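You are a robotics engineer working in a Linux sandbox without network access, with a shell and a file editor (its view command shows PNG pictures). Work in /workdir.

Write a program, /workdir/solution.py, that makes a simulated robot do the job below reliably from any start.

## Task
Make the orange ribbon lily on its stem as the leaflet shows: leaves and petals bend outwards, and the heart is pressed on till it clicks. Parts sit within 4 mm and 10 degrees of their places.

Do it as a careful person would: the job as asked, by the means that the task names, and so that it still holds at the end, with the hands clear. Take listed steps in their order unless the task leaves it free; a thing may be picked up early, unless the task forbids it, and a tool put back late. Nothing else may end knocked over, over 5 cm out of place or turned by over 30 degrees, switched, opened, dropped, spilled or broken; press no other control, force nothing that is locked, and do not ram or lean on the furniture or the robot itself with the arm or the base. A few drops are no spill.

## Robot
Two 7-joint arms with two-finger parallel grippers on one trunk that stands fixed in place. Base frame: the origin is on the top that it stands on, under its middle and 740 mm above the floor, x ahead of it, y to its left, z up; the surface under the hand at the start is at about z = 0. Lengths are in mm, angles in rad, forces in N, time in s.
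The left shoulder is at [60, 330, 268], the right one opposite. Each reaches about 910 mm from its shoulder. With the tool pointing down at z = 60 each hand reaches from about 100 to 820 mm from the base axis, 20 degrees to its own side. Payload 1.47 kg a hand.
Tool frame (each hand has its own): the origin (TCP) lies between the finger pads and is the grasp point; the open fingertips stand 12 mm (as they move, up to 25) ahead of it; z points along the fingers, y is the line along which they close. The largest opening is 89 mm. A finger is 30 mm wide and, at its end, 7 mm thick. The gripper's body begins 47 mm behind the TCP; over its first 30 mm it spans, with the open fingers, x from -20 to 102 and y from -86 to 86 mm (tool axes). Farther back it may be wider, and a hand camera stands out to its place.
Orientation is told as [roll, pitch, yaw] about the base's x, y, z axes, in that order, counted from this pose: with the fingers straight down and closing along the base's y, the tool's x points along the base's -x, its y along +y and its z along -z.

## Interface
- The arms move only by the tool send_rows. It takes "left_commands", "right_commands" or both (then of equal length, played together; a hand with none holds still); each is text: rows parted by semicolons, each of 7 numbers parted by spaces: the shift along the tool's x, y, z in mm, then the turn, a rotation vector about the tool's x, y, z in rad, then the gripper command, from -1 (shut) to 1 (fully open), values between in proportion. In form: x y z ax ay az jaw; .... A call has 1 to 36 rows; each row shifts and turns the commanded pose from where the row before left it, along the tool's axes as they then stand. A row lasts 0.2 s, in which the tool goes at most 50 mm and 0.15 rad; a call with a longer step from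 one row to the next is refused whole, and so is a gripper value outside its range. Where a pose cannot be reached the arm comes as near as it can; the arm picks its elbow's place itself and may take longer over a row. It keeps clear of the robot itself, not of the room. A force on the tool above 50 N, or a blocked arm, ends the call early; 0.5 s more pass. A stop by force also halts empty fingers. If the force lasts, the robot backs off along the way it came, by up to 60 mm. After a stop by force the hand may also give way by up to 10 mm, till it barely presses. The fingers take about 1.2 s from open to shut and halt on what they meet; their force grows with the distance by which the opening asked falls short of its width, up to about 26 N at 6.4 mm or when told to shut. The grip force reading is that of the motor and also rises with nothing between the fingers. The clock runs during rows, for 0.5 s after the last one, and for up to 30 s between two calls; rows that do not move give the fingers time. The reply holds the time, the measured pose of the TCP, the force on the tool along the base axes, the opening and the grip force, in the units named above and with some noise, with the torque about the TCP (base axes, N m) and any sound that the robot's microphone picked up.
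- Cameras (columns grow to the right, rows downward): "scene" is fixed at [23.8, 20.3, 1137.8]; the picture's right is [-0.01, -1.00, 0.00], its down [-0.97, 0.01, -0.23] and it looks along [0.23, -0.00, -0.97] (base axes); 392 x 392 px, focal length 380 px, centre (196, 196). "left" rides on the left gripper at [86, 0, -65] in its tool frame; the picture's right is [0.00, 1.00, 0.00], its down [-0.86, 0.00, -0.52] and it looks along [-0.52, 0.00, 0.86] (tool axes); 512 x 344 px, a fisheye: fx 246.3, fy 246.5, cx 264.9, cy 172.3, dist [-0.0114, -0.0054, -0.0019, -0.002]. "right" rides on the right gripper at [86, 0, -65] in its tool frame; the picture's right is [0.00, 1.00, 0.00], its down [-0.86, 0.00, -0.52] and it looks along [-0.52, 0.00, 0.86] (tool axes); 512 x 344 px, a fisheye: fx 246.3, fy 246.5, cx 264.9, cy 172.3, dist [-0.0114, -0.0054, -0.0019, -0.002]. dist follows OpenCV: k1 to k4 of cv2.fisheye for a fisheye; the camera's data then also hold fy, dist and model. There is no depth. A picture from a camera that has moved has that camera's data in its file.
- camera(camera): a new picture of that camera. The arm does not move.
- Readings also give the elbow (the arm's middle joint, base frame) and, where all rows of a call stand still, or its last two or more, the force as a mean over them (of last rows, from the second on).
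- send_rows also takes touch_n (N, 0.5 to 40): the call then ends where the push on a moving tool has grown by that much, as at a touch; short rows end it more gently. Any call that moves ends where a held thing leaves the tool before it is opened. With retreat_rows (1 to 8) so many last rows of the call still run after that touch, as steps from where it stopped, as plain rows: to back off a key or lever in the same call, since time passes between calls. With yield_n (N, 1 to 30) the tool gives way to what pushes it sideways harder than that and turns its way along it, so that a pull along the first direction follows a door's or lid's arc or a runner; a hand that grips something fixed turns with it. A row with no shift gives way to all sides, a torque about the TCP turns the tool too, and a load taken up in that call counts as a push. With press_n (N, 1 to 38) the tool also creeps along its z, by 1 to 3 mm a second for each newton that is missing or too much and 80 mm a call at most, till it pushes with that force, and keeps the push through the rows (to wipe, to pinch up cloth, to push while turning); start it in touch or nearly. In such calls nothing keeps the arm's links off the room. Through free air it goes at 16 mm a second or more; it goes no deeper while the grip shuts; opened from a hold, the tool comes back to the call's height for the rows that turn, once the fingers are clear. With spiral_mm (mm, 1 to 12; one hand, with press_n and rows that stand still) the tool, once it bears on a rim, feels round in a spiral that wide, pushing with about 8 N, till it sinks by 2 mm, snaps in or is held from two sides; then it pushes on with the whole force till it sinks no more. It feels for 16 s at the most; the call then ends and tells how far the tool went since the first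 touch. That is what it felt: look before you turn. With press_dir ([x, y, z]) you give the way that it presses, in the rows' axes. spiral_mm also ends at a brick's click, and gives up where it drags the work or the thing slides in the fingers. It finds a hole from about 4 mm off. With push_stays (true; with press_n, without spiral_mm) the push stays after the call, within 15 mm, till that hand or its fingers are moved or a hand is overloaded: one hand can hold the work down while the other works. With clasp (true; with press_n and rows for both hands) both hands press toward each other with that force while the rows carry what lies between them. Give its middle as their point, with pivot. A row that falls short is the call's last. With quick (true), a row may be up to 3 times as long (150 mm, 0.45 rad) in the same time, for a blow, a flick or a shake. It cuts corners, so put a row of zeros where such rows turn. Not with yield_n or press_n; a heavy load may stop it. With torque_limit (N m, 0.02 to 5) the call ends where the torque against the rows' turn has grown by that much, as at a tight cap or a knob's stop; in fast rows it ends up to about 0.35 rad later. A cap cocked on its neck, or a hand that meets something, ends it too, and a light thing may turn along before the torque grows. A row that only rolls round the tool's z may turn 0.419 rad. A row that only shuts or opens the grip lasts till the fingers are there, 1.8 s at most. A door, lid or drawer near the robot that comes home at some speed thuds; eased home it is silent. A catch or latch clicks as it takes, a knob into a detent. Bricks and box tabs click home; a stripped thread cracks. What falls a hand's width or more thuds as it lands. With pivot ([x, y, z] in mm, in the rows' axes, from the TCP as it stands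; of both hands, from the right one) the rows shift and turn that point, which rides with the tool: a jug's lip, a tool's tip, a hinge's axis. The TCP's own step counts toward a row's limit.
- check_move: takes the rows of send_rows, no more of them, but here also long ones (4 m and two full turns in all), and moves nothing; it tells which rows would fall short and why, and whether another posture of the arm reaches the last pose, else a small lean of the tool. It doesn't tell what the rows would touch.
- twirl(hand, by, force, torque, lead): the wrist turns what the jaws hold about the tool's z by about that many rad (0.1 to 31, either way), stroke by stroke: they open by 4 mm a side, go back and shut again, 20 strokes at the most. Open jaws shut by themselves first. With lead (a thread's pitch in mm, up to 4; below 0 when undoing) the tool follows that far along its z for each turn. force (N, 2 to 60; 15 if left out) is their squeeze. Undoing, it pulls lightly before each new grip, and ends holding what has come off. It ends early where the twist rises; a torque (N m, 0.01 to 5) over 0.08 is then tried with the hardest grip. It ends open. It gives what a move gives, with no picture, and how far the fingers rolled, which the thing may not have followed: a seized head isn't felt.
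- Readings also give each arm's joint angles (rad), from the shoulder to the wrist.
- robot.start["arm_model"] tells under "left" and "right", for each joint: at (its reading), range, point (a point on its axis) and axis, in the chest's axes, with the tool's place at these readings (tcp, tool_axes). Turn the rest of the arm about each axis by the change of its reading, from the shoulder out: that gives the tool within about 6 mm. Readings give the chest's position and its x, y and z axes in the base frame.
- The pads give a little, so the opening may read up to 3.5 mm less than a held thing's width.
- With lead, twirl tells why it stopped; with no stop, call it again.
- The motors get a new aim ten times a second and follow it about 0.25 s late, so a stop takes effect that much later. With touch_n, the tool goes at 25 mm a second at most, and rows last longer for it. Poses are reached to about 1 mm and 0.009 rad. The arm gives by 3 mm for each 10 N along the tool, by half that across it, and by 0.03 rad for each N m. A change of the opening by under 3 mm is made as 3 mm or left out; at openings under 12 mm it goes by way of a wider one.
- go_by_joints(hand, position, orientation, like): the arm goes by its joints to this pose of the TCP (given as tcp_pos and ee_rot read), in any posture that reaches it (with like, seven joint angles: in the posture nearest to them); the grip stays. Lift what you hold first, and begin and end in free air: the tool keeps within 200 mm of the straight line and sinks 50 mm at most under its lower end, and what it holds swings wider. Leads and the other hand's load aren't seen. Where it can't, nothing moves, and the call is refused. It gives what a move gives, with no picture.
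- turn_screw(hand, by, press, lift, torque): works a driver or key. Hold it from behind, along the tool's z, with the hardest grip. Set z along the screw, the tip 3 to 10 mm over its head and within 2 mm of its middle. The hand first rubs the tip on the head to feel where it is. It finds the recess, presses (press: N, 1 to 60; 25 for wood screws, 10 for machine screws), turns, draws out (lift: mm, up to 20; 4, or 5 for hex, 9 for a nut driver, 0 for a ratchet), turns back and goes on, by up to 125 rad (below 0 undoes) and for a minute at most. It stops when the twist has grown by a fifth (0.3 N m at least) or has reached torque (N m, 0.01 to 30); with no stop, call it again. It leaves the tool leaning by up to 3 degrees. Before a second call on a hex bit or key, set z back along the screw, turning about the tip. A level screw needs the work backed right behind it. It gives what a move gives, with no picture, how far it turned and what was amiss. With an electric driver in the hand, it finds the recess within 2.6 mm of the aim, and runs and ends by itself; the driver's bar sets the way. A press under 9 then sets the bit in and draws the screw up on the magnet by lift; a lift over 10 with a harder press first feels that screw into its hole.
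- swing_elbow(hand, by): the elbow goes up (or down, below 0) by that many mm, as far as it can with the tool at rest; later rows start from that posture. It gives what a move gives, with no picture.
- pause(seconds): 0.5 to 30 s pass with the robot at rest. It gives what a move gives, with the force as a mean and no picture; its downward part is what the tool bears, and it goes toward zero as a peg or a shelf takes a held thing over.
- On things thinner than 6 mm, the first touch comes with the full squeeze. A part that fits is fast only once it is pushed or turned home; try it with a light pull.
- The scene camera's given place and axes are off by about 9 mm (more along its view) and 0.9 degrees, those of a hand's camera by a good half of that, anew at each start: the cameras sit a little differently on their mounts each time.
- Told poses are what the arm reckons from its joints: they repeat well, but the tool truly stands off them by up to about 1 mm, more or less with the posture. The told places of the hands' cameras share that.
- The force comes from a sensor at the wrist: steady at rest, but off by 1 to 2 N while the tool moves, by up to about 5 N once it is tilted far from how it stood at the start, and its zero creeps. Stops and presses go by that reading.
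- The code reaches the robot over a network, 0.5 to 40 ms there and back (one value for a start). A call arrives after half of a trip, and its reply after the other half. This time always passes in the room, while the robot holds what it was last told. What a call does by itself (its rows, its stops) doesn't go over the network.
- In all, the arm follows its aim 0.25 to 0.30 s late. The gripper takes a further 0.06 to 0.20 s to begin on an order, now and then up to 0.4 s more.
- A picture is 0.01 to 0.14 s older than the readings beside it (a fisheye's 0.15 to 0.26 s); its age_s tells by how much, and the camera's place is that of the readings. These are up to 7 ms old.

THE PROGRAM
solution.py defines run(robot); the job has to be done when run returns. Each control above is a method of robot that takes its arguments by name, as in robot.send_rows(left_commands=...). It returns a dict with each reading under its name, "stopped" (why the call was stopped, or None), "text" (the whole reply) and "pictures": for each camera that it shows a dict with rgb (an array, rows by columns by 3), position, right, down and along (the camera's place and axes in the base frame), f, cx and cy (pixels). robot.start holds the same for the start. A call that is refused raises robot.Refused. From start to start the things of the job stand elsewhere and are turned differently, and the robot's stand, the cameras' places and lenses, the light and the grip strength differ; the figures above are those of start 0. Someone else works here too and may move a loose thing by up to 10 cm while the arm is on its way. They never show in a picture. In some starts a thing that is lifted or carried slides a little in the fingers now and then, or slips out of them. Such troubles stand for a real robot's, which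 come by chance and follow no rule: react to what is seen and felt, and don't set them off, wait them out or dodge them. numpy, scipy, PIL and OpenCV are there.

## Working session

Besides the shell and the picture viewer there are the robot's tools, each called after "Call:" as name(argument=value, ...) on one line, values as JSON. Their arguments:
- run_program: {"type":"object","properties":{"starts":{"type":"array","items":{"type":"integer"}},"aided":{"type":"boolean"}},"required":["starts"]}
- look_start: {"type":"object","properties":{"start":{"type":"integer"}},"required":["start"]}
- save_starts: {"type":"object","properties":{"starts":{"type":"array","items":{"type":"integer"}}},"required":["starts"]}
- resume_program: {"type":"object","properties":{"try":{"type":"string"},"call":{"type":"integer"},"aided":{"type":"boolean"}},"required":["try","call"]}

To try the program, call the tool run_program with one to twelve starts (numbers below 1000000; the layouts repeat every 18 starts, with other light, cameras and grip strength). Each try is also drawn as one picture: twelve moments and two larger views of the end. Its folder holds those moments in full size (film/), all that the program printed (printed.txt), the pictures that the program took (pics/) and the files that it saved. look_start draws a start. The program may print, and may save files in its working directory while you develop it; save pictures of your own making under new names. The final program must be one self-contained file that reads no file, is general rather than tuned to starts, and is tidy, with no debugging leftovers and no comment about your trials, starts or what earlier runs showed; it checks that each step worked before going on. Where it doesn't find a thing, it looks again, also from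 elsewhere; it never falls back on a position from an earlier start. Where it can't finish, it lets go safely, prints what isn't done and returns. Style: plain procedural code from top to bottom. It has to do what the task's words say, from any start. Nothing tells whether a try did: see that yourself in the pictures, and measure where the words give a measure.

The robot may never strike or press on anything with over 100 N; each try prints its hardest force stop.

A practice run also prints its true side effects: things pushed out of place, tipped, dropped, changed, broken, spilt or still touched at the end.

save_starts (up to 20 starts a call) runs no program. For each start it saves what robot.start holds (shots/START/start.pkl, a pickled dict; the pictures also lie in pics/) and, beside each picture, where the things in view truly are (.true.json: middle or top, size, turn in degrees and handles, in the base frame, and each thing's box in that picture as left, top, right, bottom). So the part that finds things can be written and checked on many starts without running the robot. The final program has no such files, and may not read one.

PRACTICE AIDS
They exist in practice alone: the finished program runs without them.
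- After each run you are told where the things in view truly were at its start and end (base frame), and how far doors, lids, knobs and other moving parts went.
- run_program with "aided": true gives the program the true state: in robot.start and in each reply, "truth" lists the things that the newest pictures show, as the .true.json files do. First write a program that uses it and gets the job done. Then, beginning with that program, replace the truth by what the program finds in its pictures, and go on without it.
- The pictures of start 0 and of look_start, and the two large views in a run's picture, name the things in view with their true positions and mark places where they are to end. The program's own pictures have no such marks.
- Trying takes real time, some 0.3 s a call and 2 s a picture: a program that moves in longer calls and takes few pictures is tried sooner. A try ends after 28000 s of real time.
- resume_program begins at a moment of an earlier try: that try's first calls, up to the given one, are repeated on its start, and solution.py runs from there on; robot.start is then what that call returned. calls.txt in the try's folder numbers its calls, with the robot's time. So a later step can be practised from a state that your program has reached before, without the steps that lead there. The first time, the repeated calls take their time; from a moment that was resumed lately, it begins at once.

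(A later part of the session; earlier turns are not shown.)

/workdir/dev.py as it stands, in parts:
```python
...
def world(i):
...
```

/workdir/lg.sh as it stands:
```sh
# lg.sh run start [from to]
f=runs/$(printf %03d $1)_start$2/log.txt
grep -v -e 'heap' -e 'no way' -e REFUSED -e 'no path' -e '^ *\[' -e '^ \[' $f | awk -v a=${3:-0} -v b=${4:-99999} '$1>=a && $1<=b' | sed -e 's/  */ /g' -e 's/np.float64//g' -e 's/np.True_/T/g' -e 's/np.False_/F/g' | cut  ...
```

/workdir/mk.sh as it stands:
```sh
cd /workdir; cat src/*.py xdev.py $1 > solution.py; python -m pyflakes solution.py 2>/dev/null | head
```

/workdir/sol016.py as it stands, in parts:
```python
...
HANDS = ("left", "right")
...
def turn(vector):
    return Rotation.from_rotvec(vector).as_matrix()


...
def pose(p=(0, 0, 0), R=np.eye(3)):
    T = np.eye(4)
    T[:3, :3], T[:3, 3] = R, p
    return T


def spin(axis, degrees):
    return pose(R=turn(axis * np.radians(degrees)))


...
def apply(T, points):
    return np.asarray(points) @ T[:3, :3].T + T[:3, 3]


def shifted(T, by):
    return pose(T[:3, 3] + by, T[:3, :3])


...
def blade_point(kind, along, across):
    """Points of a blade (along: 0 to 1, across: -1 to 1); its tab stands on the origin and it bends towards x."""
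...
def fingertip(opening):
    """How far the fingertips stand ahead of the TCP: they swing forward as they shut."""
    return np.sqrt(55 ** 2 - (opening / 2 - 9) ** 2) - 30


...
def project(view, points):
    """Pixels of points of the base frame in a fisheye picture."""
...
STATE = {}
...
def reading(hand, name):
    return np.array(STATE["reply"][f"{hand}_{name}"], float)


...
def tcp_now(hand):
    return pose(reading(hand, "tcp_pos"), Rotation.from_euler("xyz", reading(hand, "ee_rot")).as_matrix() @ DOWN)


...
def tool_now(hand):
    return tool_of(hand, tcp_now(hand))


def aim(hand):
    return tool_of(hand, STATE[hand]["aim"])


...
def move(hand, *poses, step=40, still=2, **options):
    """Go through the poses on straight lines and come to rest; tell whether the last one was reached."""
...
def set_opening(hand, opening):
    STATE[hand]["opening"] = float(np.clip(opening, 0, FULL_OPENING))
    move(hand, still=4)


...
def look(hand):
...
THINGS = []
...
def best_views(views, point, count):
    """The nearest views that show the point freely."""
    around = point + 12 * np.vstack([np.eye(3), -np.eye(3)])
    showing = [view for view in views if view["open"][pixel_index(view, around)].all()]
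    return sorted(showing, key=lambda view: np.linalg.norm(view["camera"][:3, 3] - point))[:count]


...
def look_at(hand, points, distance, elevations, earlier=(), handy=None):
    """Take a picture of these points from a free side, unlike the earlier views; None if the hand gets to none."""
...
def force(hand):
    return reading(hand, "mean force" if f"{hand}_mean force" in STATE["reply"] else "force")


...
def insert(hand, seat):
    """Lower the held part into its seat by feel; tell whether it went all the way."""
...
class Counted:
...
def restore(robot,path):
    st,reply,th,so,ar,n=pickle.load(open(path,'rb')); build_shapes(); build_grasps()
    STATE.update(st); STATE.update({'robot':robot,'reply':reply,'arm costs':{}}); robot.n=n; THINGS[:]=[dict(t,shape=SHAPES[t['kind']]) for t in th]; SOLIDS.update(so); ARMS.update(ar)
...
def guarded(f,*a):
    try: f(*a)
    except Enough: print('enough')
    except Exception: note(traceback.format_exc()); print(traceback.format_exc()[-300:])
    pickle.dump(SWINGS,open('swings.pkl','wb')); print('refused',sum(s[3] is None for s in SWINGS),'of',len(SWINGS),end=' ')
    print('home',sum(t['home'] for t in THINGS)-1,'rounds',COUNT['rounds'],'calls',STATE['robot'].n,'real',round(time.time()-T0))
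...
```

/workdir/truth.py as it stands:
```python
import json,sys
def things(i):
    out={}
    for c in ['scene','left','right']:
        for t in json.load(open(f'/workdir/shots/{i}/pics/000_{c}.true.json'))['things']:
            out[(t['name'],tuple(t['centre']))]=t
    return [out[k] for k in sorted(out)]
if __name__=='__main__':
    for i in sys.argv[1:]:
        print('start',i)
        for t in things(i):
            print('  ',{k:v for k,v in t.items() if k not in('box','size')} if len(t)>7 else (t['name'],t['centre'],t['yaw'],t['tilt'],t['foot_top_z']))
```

Call:
resume_program(try="016_start5", call=975)

```text
start 5: the program ran to its end; ended at 1707 s after 43 calls; force stops 0; side effects: lily left is still touched; lily outer1 is still touched; lily outer1 does not stay where it was left; lily left does not stay where it was left; picture: runs/019_start5/film.png
truly, at the start (base frame, mm): flower pot middle [324.0, 68.0, 86.0], turned 10.0 degrees; long satin leaf middle [512.0, -124.0, 2.0], turned -36.0 degrees; long satin leaf middle [427.0, -121.0, 41.0], turned 0.0 degrees; short satin leaf middle [417.0, -179.0, 25.0], turned 0.0 degrees; short satin leaf middle [499.0, -61.0, 4.0], turned 158.0 degrees; large petal ring middle [203.0, 371.0, 14.0], turned 176.0 degrees; wide satin petal middle [61.0, 431.0, 1.0], turned -23.0 degrees; wide satin petal middle [339.0, 326.0, 30.0], turned -90.0 degrees; wide satin petal middle [618.0, 465.0, 1.0], turned -77.0 degrees; wide satin petal middle [368.0, 557.0, 1.0], turned 165.0 degrees; wide satin petal middle [168.0, 194.0, 1.0], turned -30.0 degrees; wide satin petal middle [398.0, 208.0, 1.0], turned 9.0 degrees; small petal ring middle [423.0, 474.0, 21.0], turned -81.0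 degrees; upright satin petal middle [143.0, 12.0, 2.0], turned 15.0 degrees; upright satin petal middle [323.0, -121.0, 38.0], turned 0.0 degrees; upright satin petal middle [323.0, -179.0, 38.0], turned 0.0 degrees
truly, at the end (base frame, mm): flower pot middle [324.0, 68.0, 86.0], turned 10.0 degrees; long satin leaf middle [375.0, 77.0, 80.0], turned 10.0 degrees; long satin leaf middle [272.0, 59.0, 80.0], turned -170.0 degrees; short satin leaf middle [319.0, 97.0, 96.0], turned 100.0 degrees; wide satin petal middle [61.0, 431.0, 1.0], turned -23.0 degrees; wide satin petal middle [336.0, 331.0, 53.0], turned -88.0 degrees; wide satin petal middle [384.0, 179.0, 17.0], turned -119.0 degrees; wide satin petal middle [307.0, -21.0, 25.0], turned 92.0 degrees; wide satin petal middle [383.0, 25.0, 17.0], turned -93.0 degrees; outer petal board middle [350.0, 399.0, 45.0], turned -87.0 degrees; lily leaflet middle [633.0, 133.0, 133.0], turned -90.0 degrees; leaf board middle [354.0, -150.0, 7.0], turned -89.0 degrees
truly, parts that move: brown carton left top flap turns from 90 (shut) to 0 (open) degrees: 0 at the start, 0 to 0 on the way, 0 at the end
4101966249685 [268.6  305.11  40.9 ] [ 0.43  0.75 -0.5 ]
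5.354101966249685 [268.6  305.11  40.27] [ 0.43  0.75 -0.5 ]
5.742640687119286 [270.52 278.44  36.24] [ 0.35  0.61 -0.71]
5.742640687119286 [270.52 278.44  42.71] [ 0.35  0.61 -0.71]
[ -4.34 -14.91  25.51]
0 [339.12 314.48  72.32] [ 0.66  1.14 -0.24] 29.2 [ -5.2 -16.6  29.8] 
1 [339.12 314.58  72.42] [ 0.5   2.88 -2.86] 29.2 [ -5.3 -16.6  29.8] 
2 [338.82 314.38  72.52] [ 1.66  3.41 -6.12] 29.2 [ -5.4 -16.8  29.8] 
3 [338.62 314.48  72.72] [ 3.1   3.59 -9.15] 29.2 [ -5.3 -16.7  30. ] 
4 [338.32 315.08  72.82] [  3.83   4.3  -11.61] 29.2 [ -5.3 -16.5  29.6] 
5 [338.22 314.98  73.62] [  3.4    4.65 -12.43] 29.2 [ -5.6 -17.8  31.6] 
6 [338.22 314.88  74.42] [  3.29   4.62 -12.85] 29.2 [ -5.8 -17.8  31.5] 
7 [337.82 314.48  75.02] [  3.74   4.43 -16.47] 29.2 [ -5.6 -17.8  31.5] 
8 [337.62 315.08  75.92] [  2.6    3.14 -15.87] 29.2 [ -5.7 -17.3  31.3] 
9 [337.22 315.08  76.72] [  2.61   2.96 -17.38] 29.2 [ -5.3 -16.7  31.2] 
10 [337.22 315.18  77.52] [  2.72   2.58 -17.71] 29.2 [ -5.3 -16.4  30.9] 
11 [336.82 314.88  78.42] [  2.41   2.85 -17.93] 29.2 [ -5.3 -16.5  31.2] 
12 [336.52 314.99  78.92] [  3.04   2.65 -17.79] 29.2 [ -5.2 -16.6  31.1] 
13 [337.02 314.49  80.92] [  2.56   2.53 -16.71] 29.2 [ -3.9 -13.4  29. ] 
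14 [336.82 314.49  81.42] [  2.8    1.93 -17.34] 29.2 [ -3.7 -13.2  28.9] 
15 [337.42 314.59  82.91] [  1.55   1.42 -17.98] 29.2 [ -3.  -10.6  27.7] 
16 [339.62 313.68  85.72] [  0.81   1.55 -16.67] 29.2 [-1.2 -6.3 28.9] 
17 [339.42 313.68  86.12] [  2.25   0.76 -17.09] 29.2 [-1.  -5.7 29.4] 
18 [339.12 313.48  86.72] [  2.72   0.71 -17.66] 29.2 [-1.  -5.9 29.4] 
19 [338.82 313.58  87.42] [  2.7    0.4  -18.76] 29.2 [-0.7 -6.  29.4] 
20 [338.92 313.99  88.32] [  2.32  -0.26 -19.58] 29.2 [-0.7 -5.7 29.3] 
21 [339.02 313.99  88.52] [  0.88  -1.12 -19.86] 29.2 [-0.7 -5.6 29.2] 
22 [338.42 313.59  90.01] [  0.11  -0.7  -20.23] 29.2 [-0.4 -5.  29.4] 
23 [338.12 313.89  90.41] [  0.13  -1.19 -21.14] 29.2 [-0.2 -4.7 29. ] 
24 [338.02 313.89  91.21] [  0.25  -1.4  -21.95] 29.2 [-0.4 -4.8 29.2] 
25 [337.92 313.49  92.01] [  0.16  -1.58 -22.16] 29.2 [-0.4 -4.9 29.2] 
26 [337.72 313.59  93.01] [ -0.52  -2.36 -23.15] 29.2 [-0.5 -5.  29.5] 
27 [337.72 314.1   93.81] [ -1.19  -3.15 -23.35] 29.2 [-0.5 -4.5 29.6] 
28 [337.52 314.2   94.61] [ -1.13  -3.3  -23.38] 29.2 [-0.5 -4.2 29.6] 
29 [337.32 313.7   95.51] [ -0.12  -2.89 -23.03] 29.2 [-0.4 -4.3 29.7] 
refused 0 of 6 home 10 rounds 0 calls 997 real 130
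```

View /workdir/runs/019_start5/film.png

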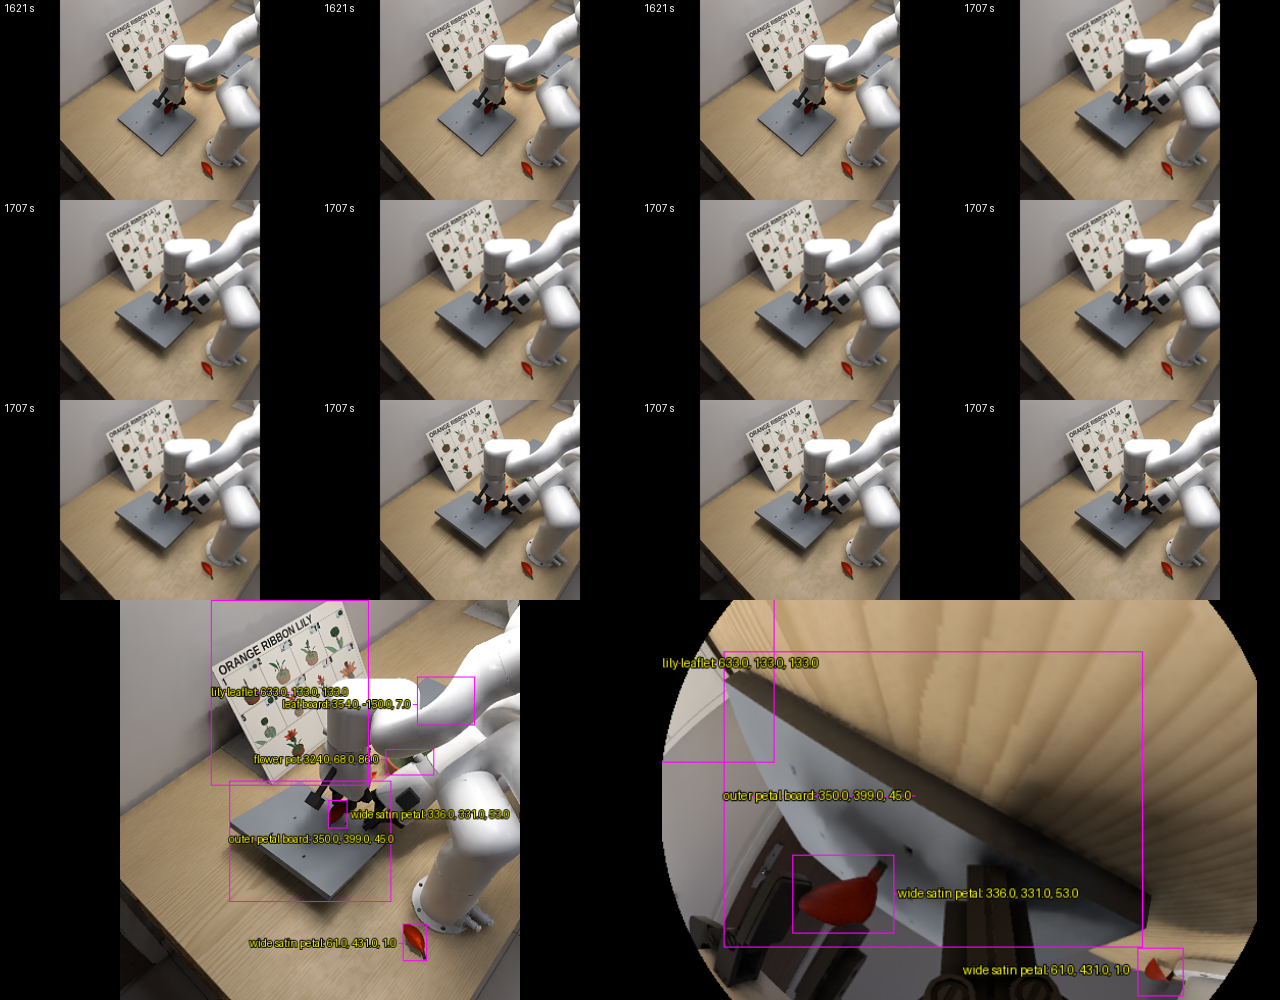

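```bash
cd /workdir; cat > x10.py <<'E'
def run(robot): guarded(exp,Counted(robot))
def exp(robot):
    restore(robot,'/workdir/runs/016_start5/cp/00954.pkl'); STATE['reply']=robot.start
    for h in HANDS: STATE[h]['aim']=tcp_now(h)
    STATE['left']['shift']=STATE['left']['shift']-.68*Z
    h='left'; set_opening(h,40)
    P=pose((339.1,353.3,4.))@spin(Z,-90)
    R=aim(h)[:3,:3]
    edge=EDGE
    def tool(z): return pose(apply(P,(edge-15,0,0))*(1,1,0)+z*Z,R)
    move(h,tool(14+fingertip(20)+2),step=10)
    STATE[h]['opening']=0; move(h,still=8); w=float(reading(h,'opening'))
    print('open',w,force(h),reading(h,'moment'))
    corner=apply(P,(edge-30,0,10))
    T=aim(h); T=shifted(T,-2*Z)
    for a in range(0,31,2):
        G=pose(corner)@pose(R=turn(P[:3,1]*-np.radians(a)))@pose(-corner)@T
        move(h,G)
        while force(h)[2]<2: T=shifted(T,-Z); G=shifted(G,-Z); move(h,G)
        print(a,(tool_now(h)-G)[:3,3],(T-tool(14+fingertip(20)))[2,3].round(1),force(h),reading(h,'moment'),reading(h,'opening'),STATE['reply']['stopped'] or '')
        if reading(h,'opening')<3: break
    look('left')
EDGE=8
E
sh mk.sh x10.py
```

```text
(no output)
```

Call:
resume_program(try="016_start5", call=975)

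```text
start 5: the program ran to its end; ended at 1643 s after 13 calls; force stops 0; side effects: lily left is still touched; picture: runs/020_start5/film.png
truly, at the start (base frame, mm): flower pot middle [324.0, 68.0, 86.0], turned 10.0 degrees; long satin leaf middle [512.0, -124.0, 2.0], turned -36.0 degrees; long satin leaf middle [427.0, -121.0, 41.0], turned 0.0 degrees; short satin leaf middle [417.0, -179.0, 25.0], turned 0.0 degrees; short satin leaf middle [499.0, -61.0, 4.0], turned 158.0 degrees; large petal ring middle [203.0, 371.0, 14.0], turned 176.0 degrees; wide satin petal middle [61.0, 431.0, 1.0], turned -23.0 degrees; wide satin petal middle [339.0, 326.0, 30.0], turned -90.0 degrees; wide satin petal middle [618.0, 465.0, 1.0], turned -77.0 degrees; wide satin petal middle [368.0, 557.0, 1.0], turned 165.0 degrees; wide satin petal middle [168.0, 194.0, 1.0], turned -30.0 degrees; wide satin petal middle [398.0, 208.0, 1.0], turned 9.0 degrees; small petal ring middle [423.0, 474.0, 21.0], turned -81.0 degrees; upright satin petal middle [143.0, 12.0, 2.0], turned 15.0 degrees; upright satin petal middle [323.0, -121.0, 38.0], turned 0.0 degrees; upright satin petal middle [323.0, -179.0, 38.0], turned 0.0 degrees
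truly, at the end (base frame, mm): flower pot middle [324.0, 68.0, 86.0], turned 10.0 degrees; long satin leaf middle [375.0, 77.0, 80.0], turned 10.0 degrees; long satin leaf middle [272.0, 59.0, 80.0], turned -170.0 degrees; short satin leaf middle [329.0, 39.0, 96.0], turned -80.0 degrees; short satin leaf middle [319.0, 97.0, 96.0], turned 100.0 degrees; wide satin petal middle [61.0, 431.0, 1.0], turned -23.0 degrees; wide satin petal middle [339.0, 320.0, 30.0], turned -90.0 degrees; wide satin petal middle [307.0, -21.0, 25.0], turned 92.0 degrees; wide satin petal middle [295.0, 103.0, 163.0], turned 130.0 degrees; upright satin petal middle [143.0, 12.0, 2.0], turned 15.0 degrees; upright satin petal middle [322.0, -121.0, 38.0], turned 1.0 degrees; upright satin petal middle [322.0, -179.0, 38.0], turned 1.0 degrees; upright satin petal middle [463.0, 11.0, 2.0], turned -62.0 degrees; outer petal board middle [355.0, 384.0, 7.0], turned -90.0 degrees; shipping label middle [215.0, -600.0, 75.0], turned -90.0 degrees; label feeder middle [241.0, -600.0, 38.0], turned -90.0 degrees
truly, parts that move: brown carton left top flap turns from 90 (shut) to 0 (open) degrees: 0 at the start, 0 to 0 on the way, 0 at the end
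open 26.5 [ 1.82 -1.43  1.88] [0.11 0.09 0.01]
0 [ 0.32 -0.92  2.45] 0.0 [-1.78 -4.03 10.63] [0.12 0.11 0.02] 26.5 
2 [ 0.32 -1.09  2.14] 0.0 [-2.11 -4.38 11.64] [ 0.36  0.06 -0.03] 25.7 
4 [ 0.22 -0.87  2.35] 0.0 [-0.8  -3.81  8.23] [ 0.32  0.07 -0.05] 25.1 
6 [ 0.62 -0.35  2.4 ] 0.0 [-0.34 -1.59  8.32] [ 0.13  0.07 -0.02] 23.5 
8 [0.32 1.04 2.38] 0.0 [-1.15  0.36 10.71] [ 0.17  0.09 -0.01] 21.3 
10 [0.22 1.82 2.29] 0.0 [-0.86  2.43  8.91] [ 0.29  0.11 -0.04] 19.7 
12 [0.31 2.19 2.34] 0.0 [-1.56  3.12 10.19] [ 0.38  0.13 -0.01] 18.9 
14 [0.12 2.44 2.11] 0.0 [-1.17  3.72 10.26] [ 0.42  0.07 -0.06] 18.4 
16 [0.62 2.1  1.71] 0.0 [-0.25  1.61  8.11] [ 0.16  0.08 -0.05] 0.0 
refused 0 of 0 home 10 rounds 0 calls 967 real 16
```

```bash
cd /workdir; cat > x10.py <<'E'
def run(robot): guarded(exp,Counted(robot))
def exp(robot):
    restore(robot,'/workdir/runs/016_start5/cp/00954.pkl'); STATE['reply']=robot.start
    for h in HANDS: STATE[h]['aim']=tcp_now(h)
    h='left'; set_opening(h,40)
    P=pose((339.1,353.3,4.))@spin(Z,-90)
    R=aim(h)[:3,:3]
    print(blade_point('wide petal',np.array([.3,.4,.47,.55]),1.))
    edge=EDGE
    def tool(z): return pose(apply(P,(edge+15,0,0))*(1,1,0)+z*Z,R)
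    move(h,tool(14+fingertip(30)+3),step=10)
    STATE[h]['opening']=0; move(h,still=8); w=float(reading(h,'opening'))
    print('open',w,force(h),reading(h,'moment'))
    corner=apply(P,(edge+30,0,10))
    T=aim(h); T=shifted(T,-2*Z)
    for a in range(0,41,2):
        G=pose(corner)@pose(R=turn(P[:3,1]*np.radians(a)))@pose(-corner)@T
        move(h,G)
        while force(h)[2]<2: T=shifted(T,-Z); G=shifted(G,-Z); move(h,G)
        print(a,(tool_now(h)-G)[:3,3],(T-tool(14+fingertip(30)))[2,3].round(1),force(h),reading(h,'moment'),reading(h,'opening'),STATE['reply']['stopped'] or '')
        if reading(h,'opening')<3: break
    look('left')
    move(h,shifted(aim(h),10*Z)); print(force(h))
EDGE=12
E
sh mk.sh x10.py
```

```text
(no output)
```

Call:
resume_program(try="016_start5", call=975)

```text
start 5: the program ran to its end; ended at 1658 s after 26 calls; force stops 0; side effects: lily left is still touched; lily outer1 is still touched; picture: runs/021_start5/film.png
truly, at the start (base frame, mm): flower pot middle [324.0, 68.0, 86.0], turned 10.0 degrees; long satin leaf middle [512.0, -124.0, 2.0], turned -36.0 degrees; long satin leaf middle [427.0, -121.0, 41.0], turned 0.0 degrees; short satin leaf middle [417.0, -179.0, 25.0], turned 0.0 degrees; short satin leaf middle [499.0, -61.0, 4.0], turned 158.0 degrees; large petal ring middle [203.0, 371.0, 14.0], turned 176.0 degrees; wide satin petal middle [61.0, 431.0, 1.0], turned -23.0 degrees; wide satin petal middle [339.0, 326.0, 30.0], turned -90.0 degrees; wide satin petal middle [618.0, 465.0, 1.0], turned -77.0 degrees; wide satin petal middle [368.0, 557.0, 1.0], turned 165.0 degrees; wide satin petal middle [168.0, 194.0, 1.0], turned -30.0 degrees; wide satin petal middle [398.0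, 208.0, 1.0], turned 9.0 degrees; small petal ring middle [423.0, 474.0, 21.0], turned -81.0 degrees; upright satin petal middle [143.0, 12.0, 2.0], turned 15.0 degrees; upright satin petal middle [323.0, -121.0, 38.0], turned 0.0 degrees; upright satin petal middle [323.0, -179.0, 38.0], turned 0.0 degrees
truly, at the end (base frame, mm): flower pot middle [324.0, 68.0, 86.0], turned 10.0 degrees; long satin leaf middle [272.0, 59.0, 80.0], turned -170.0 degrees; wide satin petal middle [61.0, 431.0, 1.0], turned -23.0 degrees; wide satin petal middle [337.0, 338.0, 38.0], turned -90.0 degrees; upright satin petal middle [322.0, -121.0, 38.0], turned 1.0 degrees; upright satin petal middle [322.0, -179.0, 38.0], turned 1.0 degrees; outer petal board middle [354.0, 401.0, 11.0], turned -90.0 degrees; shipping label middle [215.0, -600.0, 75.0], turned -90.0 degrees; lily leaflet middle [633.0, 133.0, 133.0], turned -90.0 degrees; label feeder middle [241.0, -600.0, 38.0], turned -90.0 degrees; hair clip box middle [110.0, -555.0, 16.0], turned -90.0 degrees; brown carton left top flap middle [205.0, -790.0, 8.0], turned to 0.0 degrees (shut 90.0, open 0.0); carton leaflet middle [509.0, -900.0, 133.0], turned -90.0 degrees; satin leaf box middle [102.0, -645.0, 14.0], turned -91.0 degrees
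truly, parts that move: brown carton left top flap turns from 90 (shut) to 0 (open) degrees: 0 at the start, 0 to 0 on the way, 0 at the end
[[11.21 14.16 34.99]
 [16.35 15.16 39.34]
 [20.22 15.25 42.06]
 [24.86 14.69 44.79]]
open 29.7 [ 1.33 -1.25  1.11] [ 0.03  0.03 -0.02]
0 [ 0.12 -0.63  2.25] 1.0 [-2.83 -2.26 11.01] [ 0.08  0.1  -0.02] 29.7 
2 [0.12 0.18 1.74] 1.0 [-1.17  0.16  8.16] [-0.63  0.13 -0.03] 29.7 
4 [0.22 0.78 1.97] 1.0 [-0.62  1.79  9.91] [-0.65  0.08  0.05] 29.7 
6 [0.11 1.29 1.94] 1.0 [-0.29  2.7   7.78] [-0.58  0.05  0.04] 30.0 
8 [-0.19  1.81  2.03] 1.0 [-0.3   4.35  8.6 ] [-0.46 -0.05 -0.09] 30.0 
10 [0.01 2.25 1.75] 1.0 [0.35 5.76 9.7 ] [-0.58 -0.01  0.01] 30.0 
12 [-0.09  2.51  1.81] 1.0 [-0.5   6.35  9.13] [-0.58  0.01  0.01] 30.0 
14 [0.11 2.47 2.  ] 1.0 [-0.41  7.33 10.64] [-0.58  0.01  0.02] 30.0 
16 [0.01 2.94 2.03] 1.0 [0.86 6.63 8.79] [-0.48 -0.01  0.04] 30.0 
18 [-0.39  3.23  2.09] 1.0 [ 0.81  7.53 10.08] [-0.51 -0.05  0.02] 30.0 
20 [-0.39  3.43  1.88] 1.0 [ 1.34  8.64 10.87] [-0.31  0.01  0.07] 30.0 
22 [-0.89  3.22  2.01] 1.0 [ 0.09  7.32 11.85] [-0.3  -0.18 -0.03] 30.0 
24 [-0.79  3.53  1.98] 1.0 [0.18 6.04 9.44] [-0.27 -0.02  0.01] 30.0 
26 [-1.19  3.43  2.18] 1.0 [ 0.79  6.84 11.05] [-0.3  -0.04  0.05] 30.0 
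28 [-0.99  3.64  2.21] 1.0 [-0.64  6.63 10.92] [-0.15 -0.11  0.02] 30.0 
30 [-1.19  3.55  2.08] 1.0 [-0.43  6.31 11.77] [-0.12 -0.04  0.  ] 29.7 
32 [-1.19  3.76  2.18] 1.0 [ 0.91  7.58 11.59] [-0.1  -0.02  0.04] 29.2 
34 [-1.08  3.67  2.52] 1.0 [-0.53  6.01 11.79] [-0.07 -0.03 -0.01] 28.9 
36 [-1.18  2.68  2.59] 1.0 [ 0.56  5.12 11.05] [ 0.28 -0.02  0.08] 25.9 
38 [-0.98  2.69  2.4 ] 1.0 [ 1.37  3.68 10.45] [ 0.13 -0.03  0.11] 25.7 
40 [-0.68  1.98  2.74] 1.0 [ 0.33  2.16 10.72] [ 0.5  -0.01  0.11] 21.3 
[ 0.05 -2.3  -2.87]
refused 0 of 0 home 10 rounds 0 calls 980 real 30
```

```bash
cd /workdir; cat > x10.py <<'E'
def run(robot): guarded(exp,Counted(robot))
def exp(robot):
    restore(robot,'/workdir/runs/016_start5/cp/00954.pkl'); STATE['reply']=robot.start
    for h in HANDS: STATE[h]['aim']=tcp_now(h)
    h='left'; set_opening(h,40)
    P=pose((339.1,353.3,4.))@spin(Z,-90)
    R=aim(h)[:3,:3]
    move(h,shifted(aim(h),50*Z)); set_opening(h,0)
    tip=apply(P,blade_point('wide petal',1.,0.)); print(tip)
    T=pose(tip+(fingertip(0)+3)*Z+5*P[:3,0],R)
    move(h,shifted(T,20*Z),T,step=10)
    for a in range(0,44,2):
        move(h,shifted(T,-a*Z))
        print(a,tool_now(h)[:3,3],force(h),reading(h,'moment'),STATE['reply']['stopped'] or '')
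        if force(h)[2]>42 or STATE['reply']['stopped']: break
    move(h,shifted(aim(h),70*Z),step=5)
    set_opening(h,89); move(h,shifted(aim(h),(-20,0,0)))
    look_at(h,np.array([P[:3,3]]),150,(35,))
E
sh mk.sh x10.py
```

```text
(no output)
```

Call:
resume_program(try="016_start5", call=975)

```text
start 5: the program ran to its end; ended at 1650 s after 17 calls; force stops 1, the hardest at 51 N; side effects: none; picture: runs/022_start5/film.png
truly, at the start (base frame, mm): flower pot middle [324.0, 68.0, 86.0], turned 10.0 degrees; long satin leaf middle [512.0, -124.0, 2.0], turned -36.0 degrees; long satin leaf middle [427.0, -121.0, 41.0], turned 0.0 degrees; short satin leaf middle [417.0, -179.0, 25.0], turned 0.0 degrees; short satin leaf middle [499.0, -61.0, 4.0], turned 158.0 degrees; large petal ring middle [203.0, 371.0, 14.0], turned 176.0 degrees; wide satin petal middle [61.0, 431.0, 1.0], turned -23.0 degrees; wide satin petal middle [339.0, 326.0, 30.0], turned -90.0 degrees; wide satin petal middle [618.0, 465.0, 1.0], turned -77.0 degrees; wide satin petal middle [368.0, 557.0, 1.0], turned 165.0 degrees; wide satin petal middle [168.0, 194.0, 1.0], turned -30.0 degrees; wide satin petal middle [398.0, 208.0, 1.0], turned 9.0 degrees; small petal ring middle [423.0, 474.0, 21.0], turned -81.0 degrees; upright satin petal middle [143.0, 12.0, 2.0], turned 15.0 degrees; upright satin petal middle [323.0, -121.0, 38.0], turned 0.0 degrees; upright satin petal middle [323.0, -179.0, 38.0], turned 0.0 degrees
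truly, at the end (base frame, mm): flower pot middle [324.0, 68.0, 86.0], turned 10.0 degrees; long satin leaf middle [375.0, 77.0, 80.0], turned 10.0 degrees; long satin leaf middle [272.0, 59.0, 80.0], turned -170.0 degrees; short satin leaf middle [329.0, 39.0, 96.0], turned -80.0 degrees; short satin leaf middle [319.0, 97.0, 96.0], turned 100.0 degrees; large petal ring middle [324.0, 68.0, 142.0], turned -110.0 degrees; wide satin petal middle [61.0, 431.0, 1.0], turned -23.0 degrees; wide satin petal middle [339.0, 326.0, 30.0], turned -90.0 degrees; wide satin petal middle [384.0, 179.0, 17.0], turned -119.0 degrees; wide satin petal middle [307.0, -21.0, 25.0], turned 92.0 degrees; wide satin petal middle [295.0, 103.0, 163.0], turned 130.0 degrees; small petal ring middle [324.0, 68.0, 155.0], turned -80.0 degrees; upright satin petal middle [322.0, -121.0, 38.0], turned 1.0 degrees; upright satin petal middle [322.0, -179.0, 38.0], turned 1.0 degrees; upright satin petal middle [463.0, 11.0, 2.0], turned -62.0 degrees; fringed heart middle [208.0, -136.0, 9.0], turned 112.0 degrees
truly, parts that move: brown carton left top flap turns from 90 (shut) to 0 (open) degrees: 0 at the start, 0 to 0 on the way, 0 at the end
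[339.1  299.55  56.35]
0 [338.82 293.78  83.92] [ 0.29 -1.45  2.68] [ 0.06  0.04 -0.02] 
2 [339.32 293.58  83.62] [-0.54 -1.02  5.39] [ 0.08  0.02 -0.02] 
4 [340.11 293.58  83.12] [-1.49 -2.73 10.85] [0.15 0.09 0.03] 
6 [340.72 293.18  82.52] [-3.41 -3.34 16.11] [0.17 0.19 0.07] 
8 [341.01 292.98  82.32] [-2.7  -2.88 18.5 ] [0.21 0.18 0.09] 
10 [341.21 292.58  82.22] [-4.27 -4.49 23.84] [0.21 0.27 0.14] 
12 [342.71 291.68  83.43] [-12.28 -12.13  47.29] [0.16 0.14 0.04] stopped in row 3 (left hand): the force on the tool passed its limit at 51 N (the readings are from after the stop); the commanded pose is now the measured one
refused 0 of 0 home 10 rounds 0 calls 971 real 16
```

```bash
cd /workdir; python truth.py 10 5 1 | grep -e start -e 'wide' -e 'outer'; cat > /tmp/a.py <<'E'
import sys; sys.path.insert(0,'/workdir')
from dev import *
from sv import draw2
V=world(10)
for p in THINGS[1:]:
    if p['kind'] in('wide rack','wide petal') and p['T'][2,2]>.7: print(p['kind']);print(p['T'].round(2)); q=p
vs=best_views(V,q['T'][:3,3]+10*Z,4); ims=[]
for v in vs:
    c=project(v,q['T'][:3,3]+10*Z).astype(int); im=np.pad(v['rgb'].astype(np.uint8),((100,100),(100,100),(0,0)))[c[1]+20:c[1]+180,c[0]+20:c[0]+180]
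    ims.append(cv2.resize(im,(400,400),interpolation=cv2.INTER_CUBIC))
cv2.imwrite('/workdir/v/a.png',np.hstack(ims)[...,::-1])
E
OMP_NUM_THREADS=1 python /tmp/a.py
```

```text
start 10
   ('wide satin petal', [109.0, -101.0, 1.0], -114.0, 44, [-38.0, 40.0])
   ('wide satin petal', [119.0, 192.0, 1.0], 50.0, 44, [-38.0, 40.0])
   ('wide satin petal', [163.0, 458.0, 1.0], -172.0, 44, [-38.0, 40.0])
   ('wide satin petal', [240.0, 144.0, 1.0], 143.0, 44, [-38.0, 40.0])
   ('wide satin petal', [329.0, 242.0, 30.0], -135.0, 0, [3.0, 57.0])
   ('wide satin petal', [585.0, 354.0, 1.0], -105.0, 44, [-38.0, 40.0])
start 5
   ('wide satin petal', [61.0, 431.0, 1.0], -23.0, 44, [-38.0, 40.0])
   ('wide satin petal', [168.0, 194.0, 1.0], -30.0, 44, [-38.0, 40.0])
   ('wide satin petal', [339.0, 326.0, 30.0], -90.0, 0, [3.0, 57.0])
   ('wide satin petal', [368.0, 557.0, 1.0], 165.0, 44, [-38.0, 40.0])
   ('wide satin petal', [398.0, 208.0, 1.0], 9.0, 44, [-38.0, 40.0])
   ('wide satin petal', [618.0, 465.0, 1.0], -77.0, 44, [-38.0, 40.0])
start 1
   ('wide satin petal', [111.0, 138.0, 1.0], 170.0, 44, [-38.0, 40.0])
   ('wide satin petal', [169.0, 42.0, 1.0], -64.0, 44, [-38.0, 40.0])
   ('wide satin petal', [293.0, 419.0, 1.0], 104.0, 44, [-38.0, 40.0])
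   ('wide satin petal', [347.0, 240.0, 30.0], 0.0, 3, [1.0, 58.0])
   ('wide satin petal', [419.0, 132.0, 8.0], 135.0, 33, [-30.0, 46.0])
   ('wide satin petal', [562.0, 270.0, 1.0], 78.0, 44, [-38.0, 40.0])
wide rack
[[  1.     0.     0.   354.17]
 [ -0.     1.     0.   290.33]
 [ -0.    -0.     1.     0.19]
 [  0.     0.     0.     1.  ]]
wide petal
[[ -0.29   0.91  -0.29 123.02]
 [ -0.65  -0.41  -0.64 -67.27]
 [ -0.7    0.01   0.72   1.16]
 [  0.     0.     0.     1.  ]]
wide petal
[[  0.47  -0.76   0.45  94.61]
 [  0.55   0.65   0.53 164.  ]
 [ -0.69  -0.     0.72   1.14]
 [  0.     0.     0.     1.  ]]
wide petal
[[ -0.71   0.15  -0.69 199.5 ]
 [ -0.11  -0.99  -0.1  464.29]
 [ -0.7   -0.     0.72   1.14]
 [  0.     0.     0.     1.  ]]
wide petal
[[ -0.57  -0.61  -0.56 269.34]
 [  0.44  -0.8    0.42 122.31]
 [ -0.7   -0.     0.72   1.14]
 [  0.     0.     0.     1.  ]]
wide petal
[[ -0.71   0.71   0.01 347.02]
 [ -0.71  -0.71   0.01 260.2 ]
 [  0.02   0.     1.     0.33]
 [  0.     0.     0.     1.  ]]
wide petal
[[ -0.19   0.97  -0.18 593.98]
 [ -0.69  -0.26  -0.67 390.53]
 [ -0.7   -0.     0.72   1.14]
 [  0.     0.     0.     1.  ]]
```

View /workdir/v/a.png

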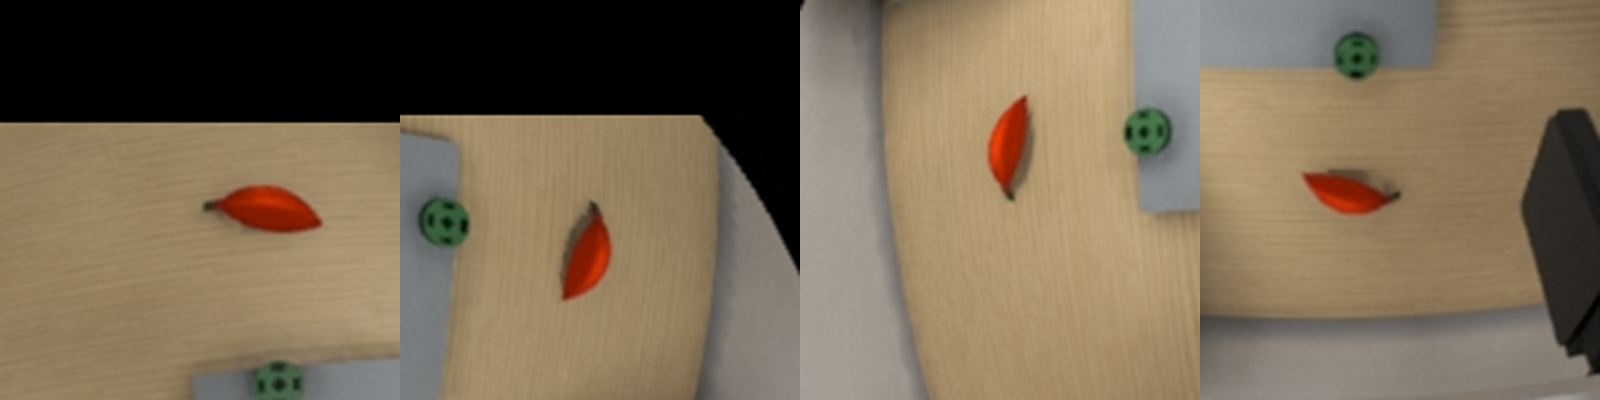

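```bash
cd /workdir; for s in 1 7 9; do n=$(grep -m1 'PART heart' runs/016_start$s/log.txt | awk '{print $1}'); echo "== $s"; sh lg.sh 16 $s $n 99999 200 | grep -v -e 'at grasp' -e above -e gripped -e 'still there' -e rack | head -42; done; cat t10.py
```

```text
== 1
 1789 2957 measure 0.46 0.51 [ 81. 69. 59. 110. 108. 45.] part [1.21 0.48 1.11] 2.1 seat [1.16 1.11 0.6 ] 0.4
 1789 2957 sits True [-0.19 -0.61 0.5 ] [-0.26 2.04 1.17]
 1789 2957 PART heart [ 536.28 -310.3 9.6 ] 0
 1803 2984 refit heart 0.82 [0.92 3.56] [ 535.39 -309.91 9.74]
 1803 2989 plan ('right', False, (13.2), (11.2), array([ 0., 0., -1.]))
 1816 2999 holding right 10.1 None
 1835 3036 refit heart 0.59 [2.96 6.92] [444.42 29.2 375.16]
 1835 3037 holding right 10.1 None
 1847 3060 refit heart 0.55 [ 2.03 11.52] [364.34 148.69 295.68]
 1847 3061 holding right 10.1 None
 1861 3093 refit heart 0.54 [ 3.12 10.52] [364.69 29.07 375.49]
 1861 3095 holding right 10.1 None
 1879 3137 refit heart 0.65 [ 1.93 19.33] [281.73 28.75 384. ]
 1879 3140 take over 10.1 ((13.1), (23.4), array([-0.11, -0.88, -0.46]))
 1892 3154 released [-0.91 -1.16 0.52] 13.2
 1893 3156 holding left 22.9 12.6
 1913 3179 measure 0.66 0.45 [ 4. 61. 87. 103. 57. 150.] part [-0.44 0.77 1.11] 3.1 seat [ 0.43 -0.45 -0.34] 0.4
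 1913 3179 no room with this grip 0 1.6605447854815063 3.2338119419519913
 1941 3215 follow ((0.71), array([-0.56, -0.4 , -0.1 ]), (179.81500808171992))
 1948 3224 laid down [293.51 499.56 14.95]
 1950 3225 PART heart [293.51 499.56 14.95] 5
 1960 3245 refit heart 0.78 [6.99 7.97] [295.35 500.39 8.43]
 1960 3249 plan ('left', False, (16.7), (10.9), array([-0., -0., -1.]))
 1974 3261 holding left 10.1 None
 1987 3287 refit heart 0.56 [2.7 6.94] [434.01 32.5 390.11]
 1987 3287 holding left 10.1 None
 2004 3315 refit heart 0.66 [ 5.07 37.81] [193.22 -27.58 389.08]
 2004 3318 take over 10.1 ((16.1), (23.4), array([-0.33, 0.76, -0.55]))
 2015 3330 released [-0.48 -4.26 1.25] 13.2
 2016 3332 holding right 22.9 11.7
 2038 3357 measure 0.75 0.44 [ 52. 55. 111. 113. 86. 160.] part [-1.72 -0.84 0.39] 6.0 seat [0.11 0.54 1. ] 0.8
 2038 3357 no room with this grip 0 2.610391684887842 5.819839547705694
 2060 3387 follow ((0.65), array([0.83, 0.64, 0.72]), (0.3983204614459477))
 2060 3388 holding right 22.9 None
 2078 3411 refit heart 0.81 [1.74 3.66] [ 459.8 -224.79 122.11]
 2078 3411 take over 22.9 None
 2078 3411 holding right 22.9 None
 2096 3443 refit heart 0.8 [0.68 2.97] [379.47 15.24 351.35]
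 2096 3444 take over 22.9 None
 2104 3455 laid down [ 293.85 -520.05 15.19]
 2106 3457 PART heart [ 293.85 -520.05 15.19] 10
 2118 3478 refit heart 0.87 [8.06 4.43] [ 295.35 -518.09 8.06]
== 7
 1956 3553 measure 0.81 0.58 [ 0. 90. 0. 108.] part [ 0.16 -0.52 1.05] 2.1 seat [ 0.61 0.11 -0.22] 0.3
 1956 3553 sits True [-0.16 0.76 1.27] [0.44 1.81 1.43]
 1956 3553 PART heart [480.99 38.78 9.47] 0
 1968 3568 refit heart 0.88 [1.22 7.88] [480.99 38.93 8.67]
 1968 3571 plan ('right', False, (13.3), (10.9), array([ 0.02, 0.17, -0.98]))
 1982 3582 holding right 10.1 None
 2000 3617 refit heart 0.77 [ 3.92 155.96] [199.15 32.63 225.54]
 2000 3619 take over 10.1 ((11.8), (23.4), array([-0.18, -0.98, 0.04]))
 2020 3662 released [1.36 0.12 0.45] 13.2
 2021 3664 holding left 22.3 7.8
 2060 3722 follow ((0.74), array([ 9.49, -2.34, -0.77]), (11.799782353743907))
 2060 3723 holding left 22.3 8.9
 2075 3747 measure 0.71 0.46 [ 58. 109. 84. 137.] part [ 0.35 -1.84 -0.27] 6.7 seat [ 0.45 -1.24 0.79] 0.7
 2101 3784 follow ((0.71), array([-0.56, 1.05, -1.14]), (179.99386748822081))
 2101 3785 holding left 22.3 7.0
 2127 3823 measure 0.45 0.45 [ 33. 57. 68. 122. 102. 141.] part [-0.79 -1.5 0.51] 3.8 seat [1.07 0.54 1.2 ] 0.5
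 2127 3827 refit heart 0.71 [0.65 3.06] [377.83 112.65 214.32]
 2127 3827 measure 0.68 0.46 [ 33. 55. 58. 119. 99. 132.] part [0.08 0.03 0.01] 1.2 seat [0.63 0.65 0.55] 0.7
 2127 3828 no room with this grip 0 3.455021539558407 5.8981077635176336
 2148 3860 follow ((0.75), array([-1.94, -1.08, -1.37]), (0.007996176165702534))
 2148 3861 holding left 22.3 9.1
 2168 3890 measure 0.48 0.62 [ 32. 10. 78. 116. 104. 149.] part [ 2.54 -1.4 0.6 ] 2.7 seat [-0.16 0.17 2.33] 1.3
 2168 3894 refit heart 0.62 [ 0.8 19.04] [380.4 112.54 215.63]
 2168 3894 measure 0.55 0.66 [ 31. 9. 74. 103. 95. 122.] part [-0.11 -0.16 -0.01] 0.7 seat [-0.06 -0.21 0.2 ] 0.4
 2197 3944 follow ((0.78), array([ 0.38, -0.2 , -2.58]), (0.3258310077906959))
== 9
 2019 3390 measure 0.87 0.52 [ 0. 91. 0. 156.] part [ 0.85 -0.19 1.49] 2.3 seat [ 0.61 -0.3 0.27] 0.4
 2019 3390 sits True [-0.19 -0.17 1.22] [ 0.16 2.43 -0.54]
 2019 3390 PART heart [176.12 -72.92 9.53] 0
 2033 3420 refit heart 0.82 [1.22 2.61] [176.53 -73.12 8.67]
 2033 3425 plan ('right', False, (13.8), (10.9), array([-0., 0., -1.]))
 2045 3436 holding right 10.1 None
 2062 3472 refit heart 0.71 [1.86 2.61] [359.11 31.69 376.55]
 2062 3475 take over 10.1 ((12.0), (23.4), array([ 0.13, -0.99, 0.09]))
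 2075 3489 released [-2.13 1.62 -1.06] 13.1
 2076 3490 holding left 23.2 8.8
 2098 3516 measure 0.66 0.51 [ 32. 46. 104. 108. 82. 149.] part [-0.02 -0.61 -0.93] 3.5 seat [-0.37 -0.39 0.72] 0.5
 2098 3516 no room with this grip 0 2.252457986609326 3.2942597135330516
 2119 3544 follow ((0.79), array([ 0.18, 0.37, -0.47]), (179.1063784338254))
 2119 3544 holding left 23.2 None
 2143 3578 refit heart 0.75 [ 1.95 29.32] [192.51 -72.4 184.55]
 2143 3578 take over 23.2 None
 2143 3579 holding left 23.2 None
 2162 3612 refit heart 0.79 [1.15 3.4 ] [271.95 -71.85 264.74]
 2162 3612 take over 23.2 None
 2162 3612 holding left 23.2 None
 2176 3628 refit heart 0.83 [0.78 5.25] [192.75 -12.05 264.51]
 2176 3629 take over 23.2 None
 2185 3642 STOPPED send_rows stopped in row 6 (left hand): the force on the tool changed by as much as was asked; the commanded pose now lies on the row's line, as far a
 2185 3642 laid down [179.86 -26.1 13.97]
from dev import *
V=world(1)
for p in sorted(THINGS[3:],key=lambda p:PARTS.index(p['kind'])):
    if p['kind']=='heart': heart=p; break
    p['T']=seats_for(p['kind'])[0]['T']@(spin(Y,float(sys.argv[1])) if p['kind'] in BLADES else pose()); p['home']=True
G=GRASPS['heart']; res=[]
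for seat in seats_for('heart')[:4]:
    others=neighbours(seat['T'][:3,3],heart)
    tools=lifted(seat['T']@column(G,'tool'),seat['short']*Z); op=2*np.round(parted('heart',column(G,'width'))/2-.2)
    c=[clearance(T,op,others,-9) for T in (tools,lifted(tools,7.6*Z),way_out(tools),lifted(tools,seat['hover']))]
    for k in np.argsort(-np.min(c,0))[:24:4]:
        tip=apply(G[k]['tool'],fingertip(G[k]['width'])*Z)
        print(np.round(np.degrees(np.arctan2(seat['local'][1,0],seat['local'][0,0]))),np.array(c)[:,k],'w',round(G[k]['width'],1),op[k],'cost',round(G[k]['cost'],1),'tip',tip,'z',G[k]['tool'][:3,2])
```

```bash
cd /workdir; cat sv.py; cat shp3.py; python sv.py 70 260 16/1:1835r 16/1:2004r 16/1:1913m 16/9:2143r 16/1:1803r
```

```text
from dev import *
def load(f):
    views,things,standing,centre=pickle.load(open(f,'rb'))
    if not SHAPES: build_shapes()
    for v in views:
        v['rgb']=v['rgb'].astype(np.float32); v['paint']=paints(v['rgb'])
        rows,columns=np.indices(v['rgb'].shape[:2]); col=(v['paint'][...,RED]>.5)|(v['paint'][...,GREEN]>.9)
        v['open']=inside_picture(v,np.dstack([columns,rows]))&(col|~silhouette(v,v['cover'],2))
    for t in things+standing: t['shape']=SHAPES[t['kind']]
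    return views,things,standing,centre
def draw2(view,things,size,scale,centre,standing=(),gamma=.7):
    c=project(view,np.array(centre,float))
    M=np.array([[1/scale,0,c[0]-size],[0,1/scale,c[1]-size]])
    im=cv2.warpAffine(255*(view['rgb']/255)**gamma,M,(int(2*size*scale),)*2,flags=cv2.INTER_CUBIC|cv2.WARP_INVERSE_MAP).clip(0,255).astype(np.uint8)[:,:,::-1].copy()
    for t in things:
        cover=np.concatenate([view['cover'],triangles_of([(s['shape'],s['T']) for s in list(things)+list(standing) if s is not t])])
        pts,n,pa,_=outline(t["shape"],t["T"],view,cover,[],2.5)
        if not len(pts): continue
        px=project(view,apply(t['T'],pts)); o,tr=find_edges(view,px-EDGE_BIAS*n*(pa>0)[:,None],n,pa,1.5); ok=(np.abs(o)<.8)&(tr>.1)
        for u,k in zip((px-c+size)*scale,ok): cv2.circle(im,tuple(np.round(u*8).astype(int)),6,(255,255,0) if k else (255,0,255),-1,cv2.LINE_AA,3)
    return im
def find(spec):
    r,n=spec.split(':'); a,b=r.split('/')
    return sorted(glob.glob(f'/workdir/runs/{int(a):03d}_start{b}/shots/{int(n.rstrip("mr")):05d}_{n[-1] if n[-1] in "mr" else ""}*.pkl'))[0]
if __name__=='__main__':
    size=float(sys.argv[1]); px=int(sys.argv[2]); rows=[]
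    for spec in sys.argv[3:]:
        views,things,standing,centre=load(find(spec)); centre=middle_of(things[0]) if centre is None else centre
        ims=[cv2.resize(draw2(v,things,size,px/2/size,centre,standing),(px,px)) for v in views[:3]]
        rows+=ims+[ims[0]*0]*(3-len(ims))
    sheet(rows,'v/a.png',3 if px>300 else 6)
from shp2 import *
def p_heart(): return dict(rt=4.9,z0=20.0,r0=5.6,r1=8.6,r2=10.7,r3=11.9,r4=11.4,z4=38.,r5=9.3,z5=40.)
def heart(p,kind): return [lathe([(p['rt'],0),(p['rt'],p['z0']+.6)],GREEN,16), lathe([(p['r0'],p['z0']),(p['r1'],24),(p['r2'],29.5),(p['r3'],35),(p['r4'],p['z4']),(p['r5'],p['z5'])],RED,16)]
C=[]
for f in sorted(glob.glob('runs/01[4-9]_start*/shots/*.pkl')):
    th=pickle.load(open(f,'rb'))[1]
    if th[0]['kind']!='heart': continue
    views,things,standing,_=load(f); standing+=things[1:]
    for v in views: v['slack']=max(v['slack'],.6)
    s=fit([things[0]],views,(5,3,3,2,2,1.5),[FREE],standing); print(f,round(support(s),2),s[0].ravel(),things[0]['T'][:3,3],np.degrees(np.arcsin(things[0]['T'][2,2])).round(1))
    C.append((things[0],views,standing,f))
p=solve('heart',heart,p_heart(),C,(4,4,4,3,3,3,3,3,2.5,2.5,2,2))
print([ (t['T'][2,3].round(1),np.degrees(np.arcsin(t['T'][2,2])).round(1)) for t,*_ in C])
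```

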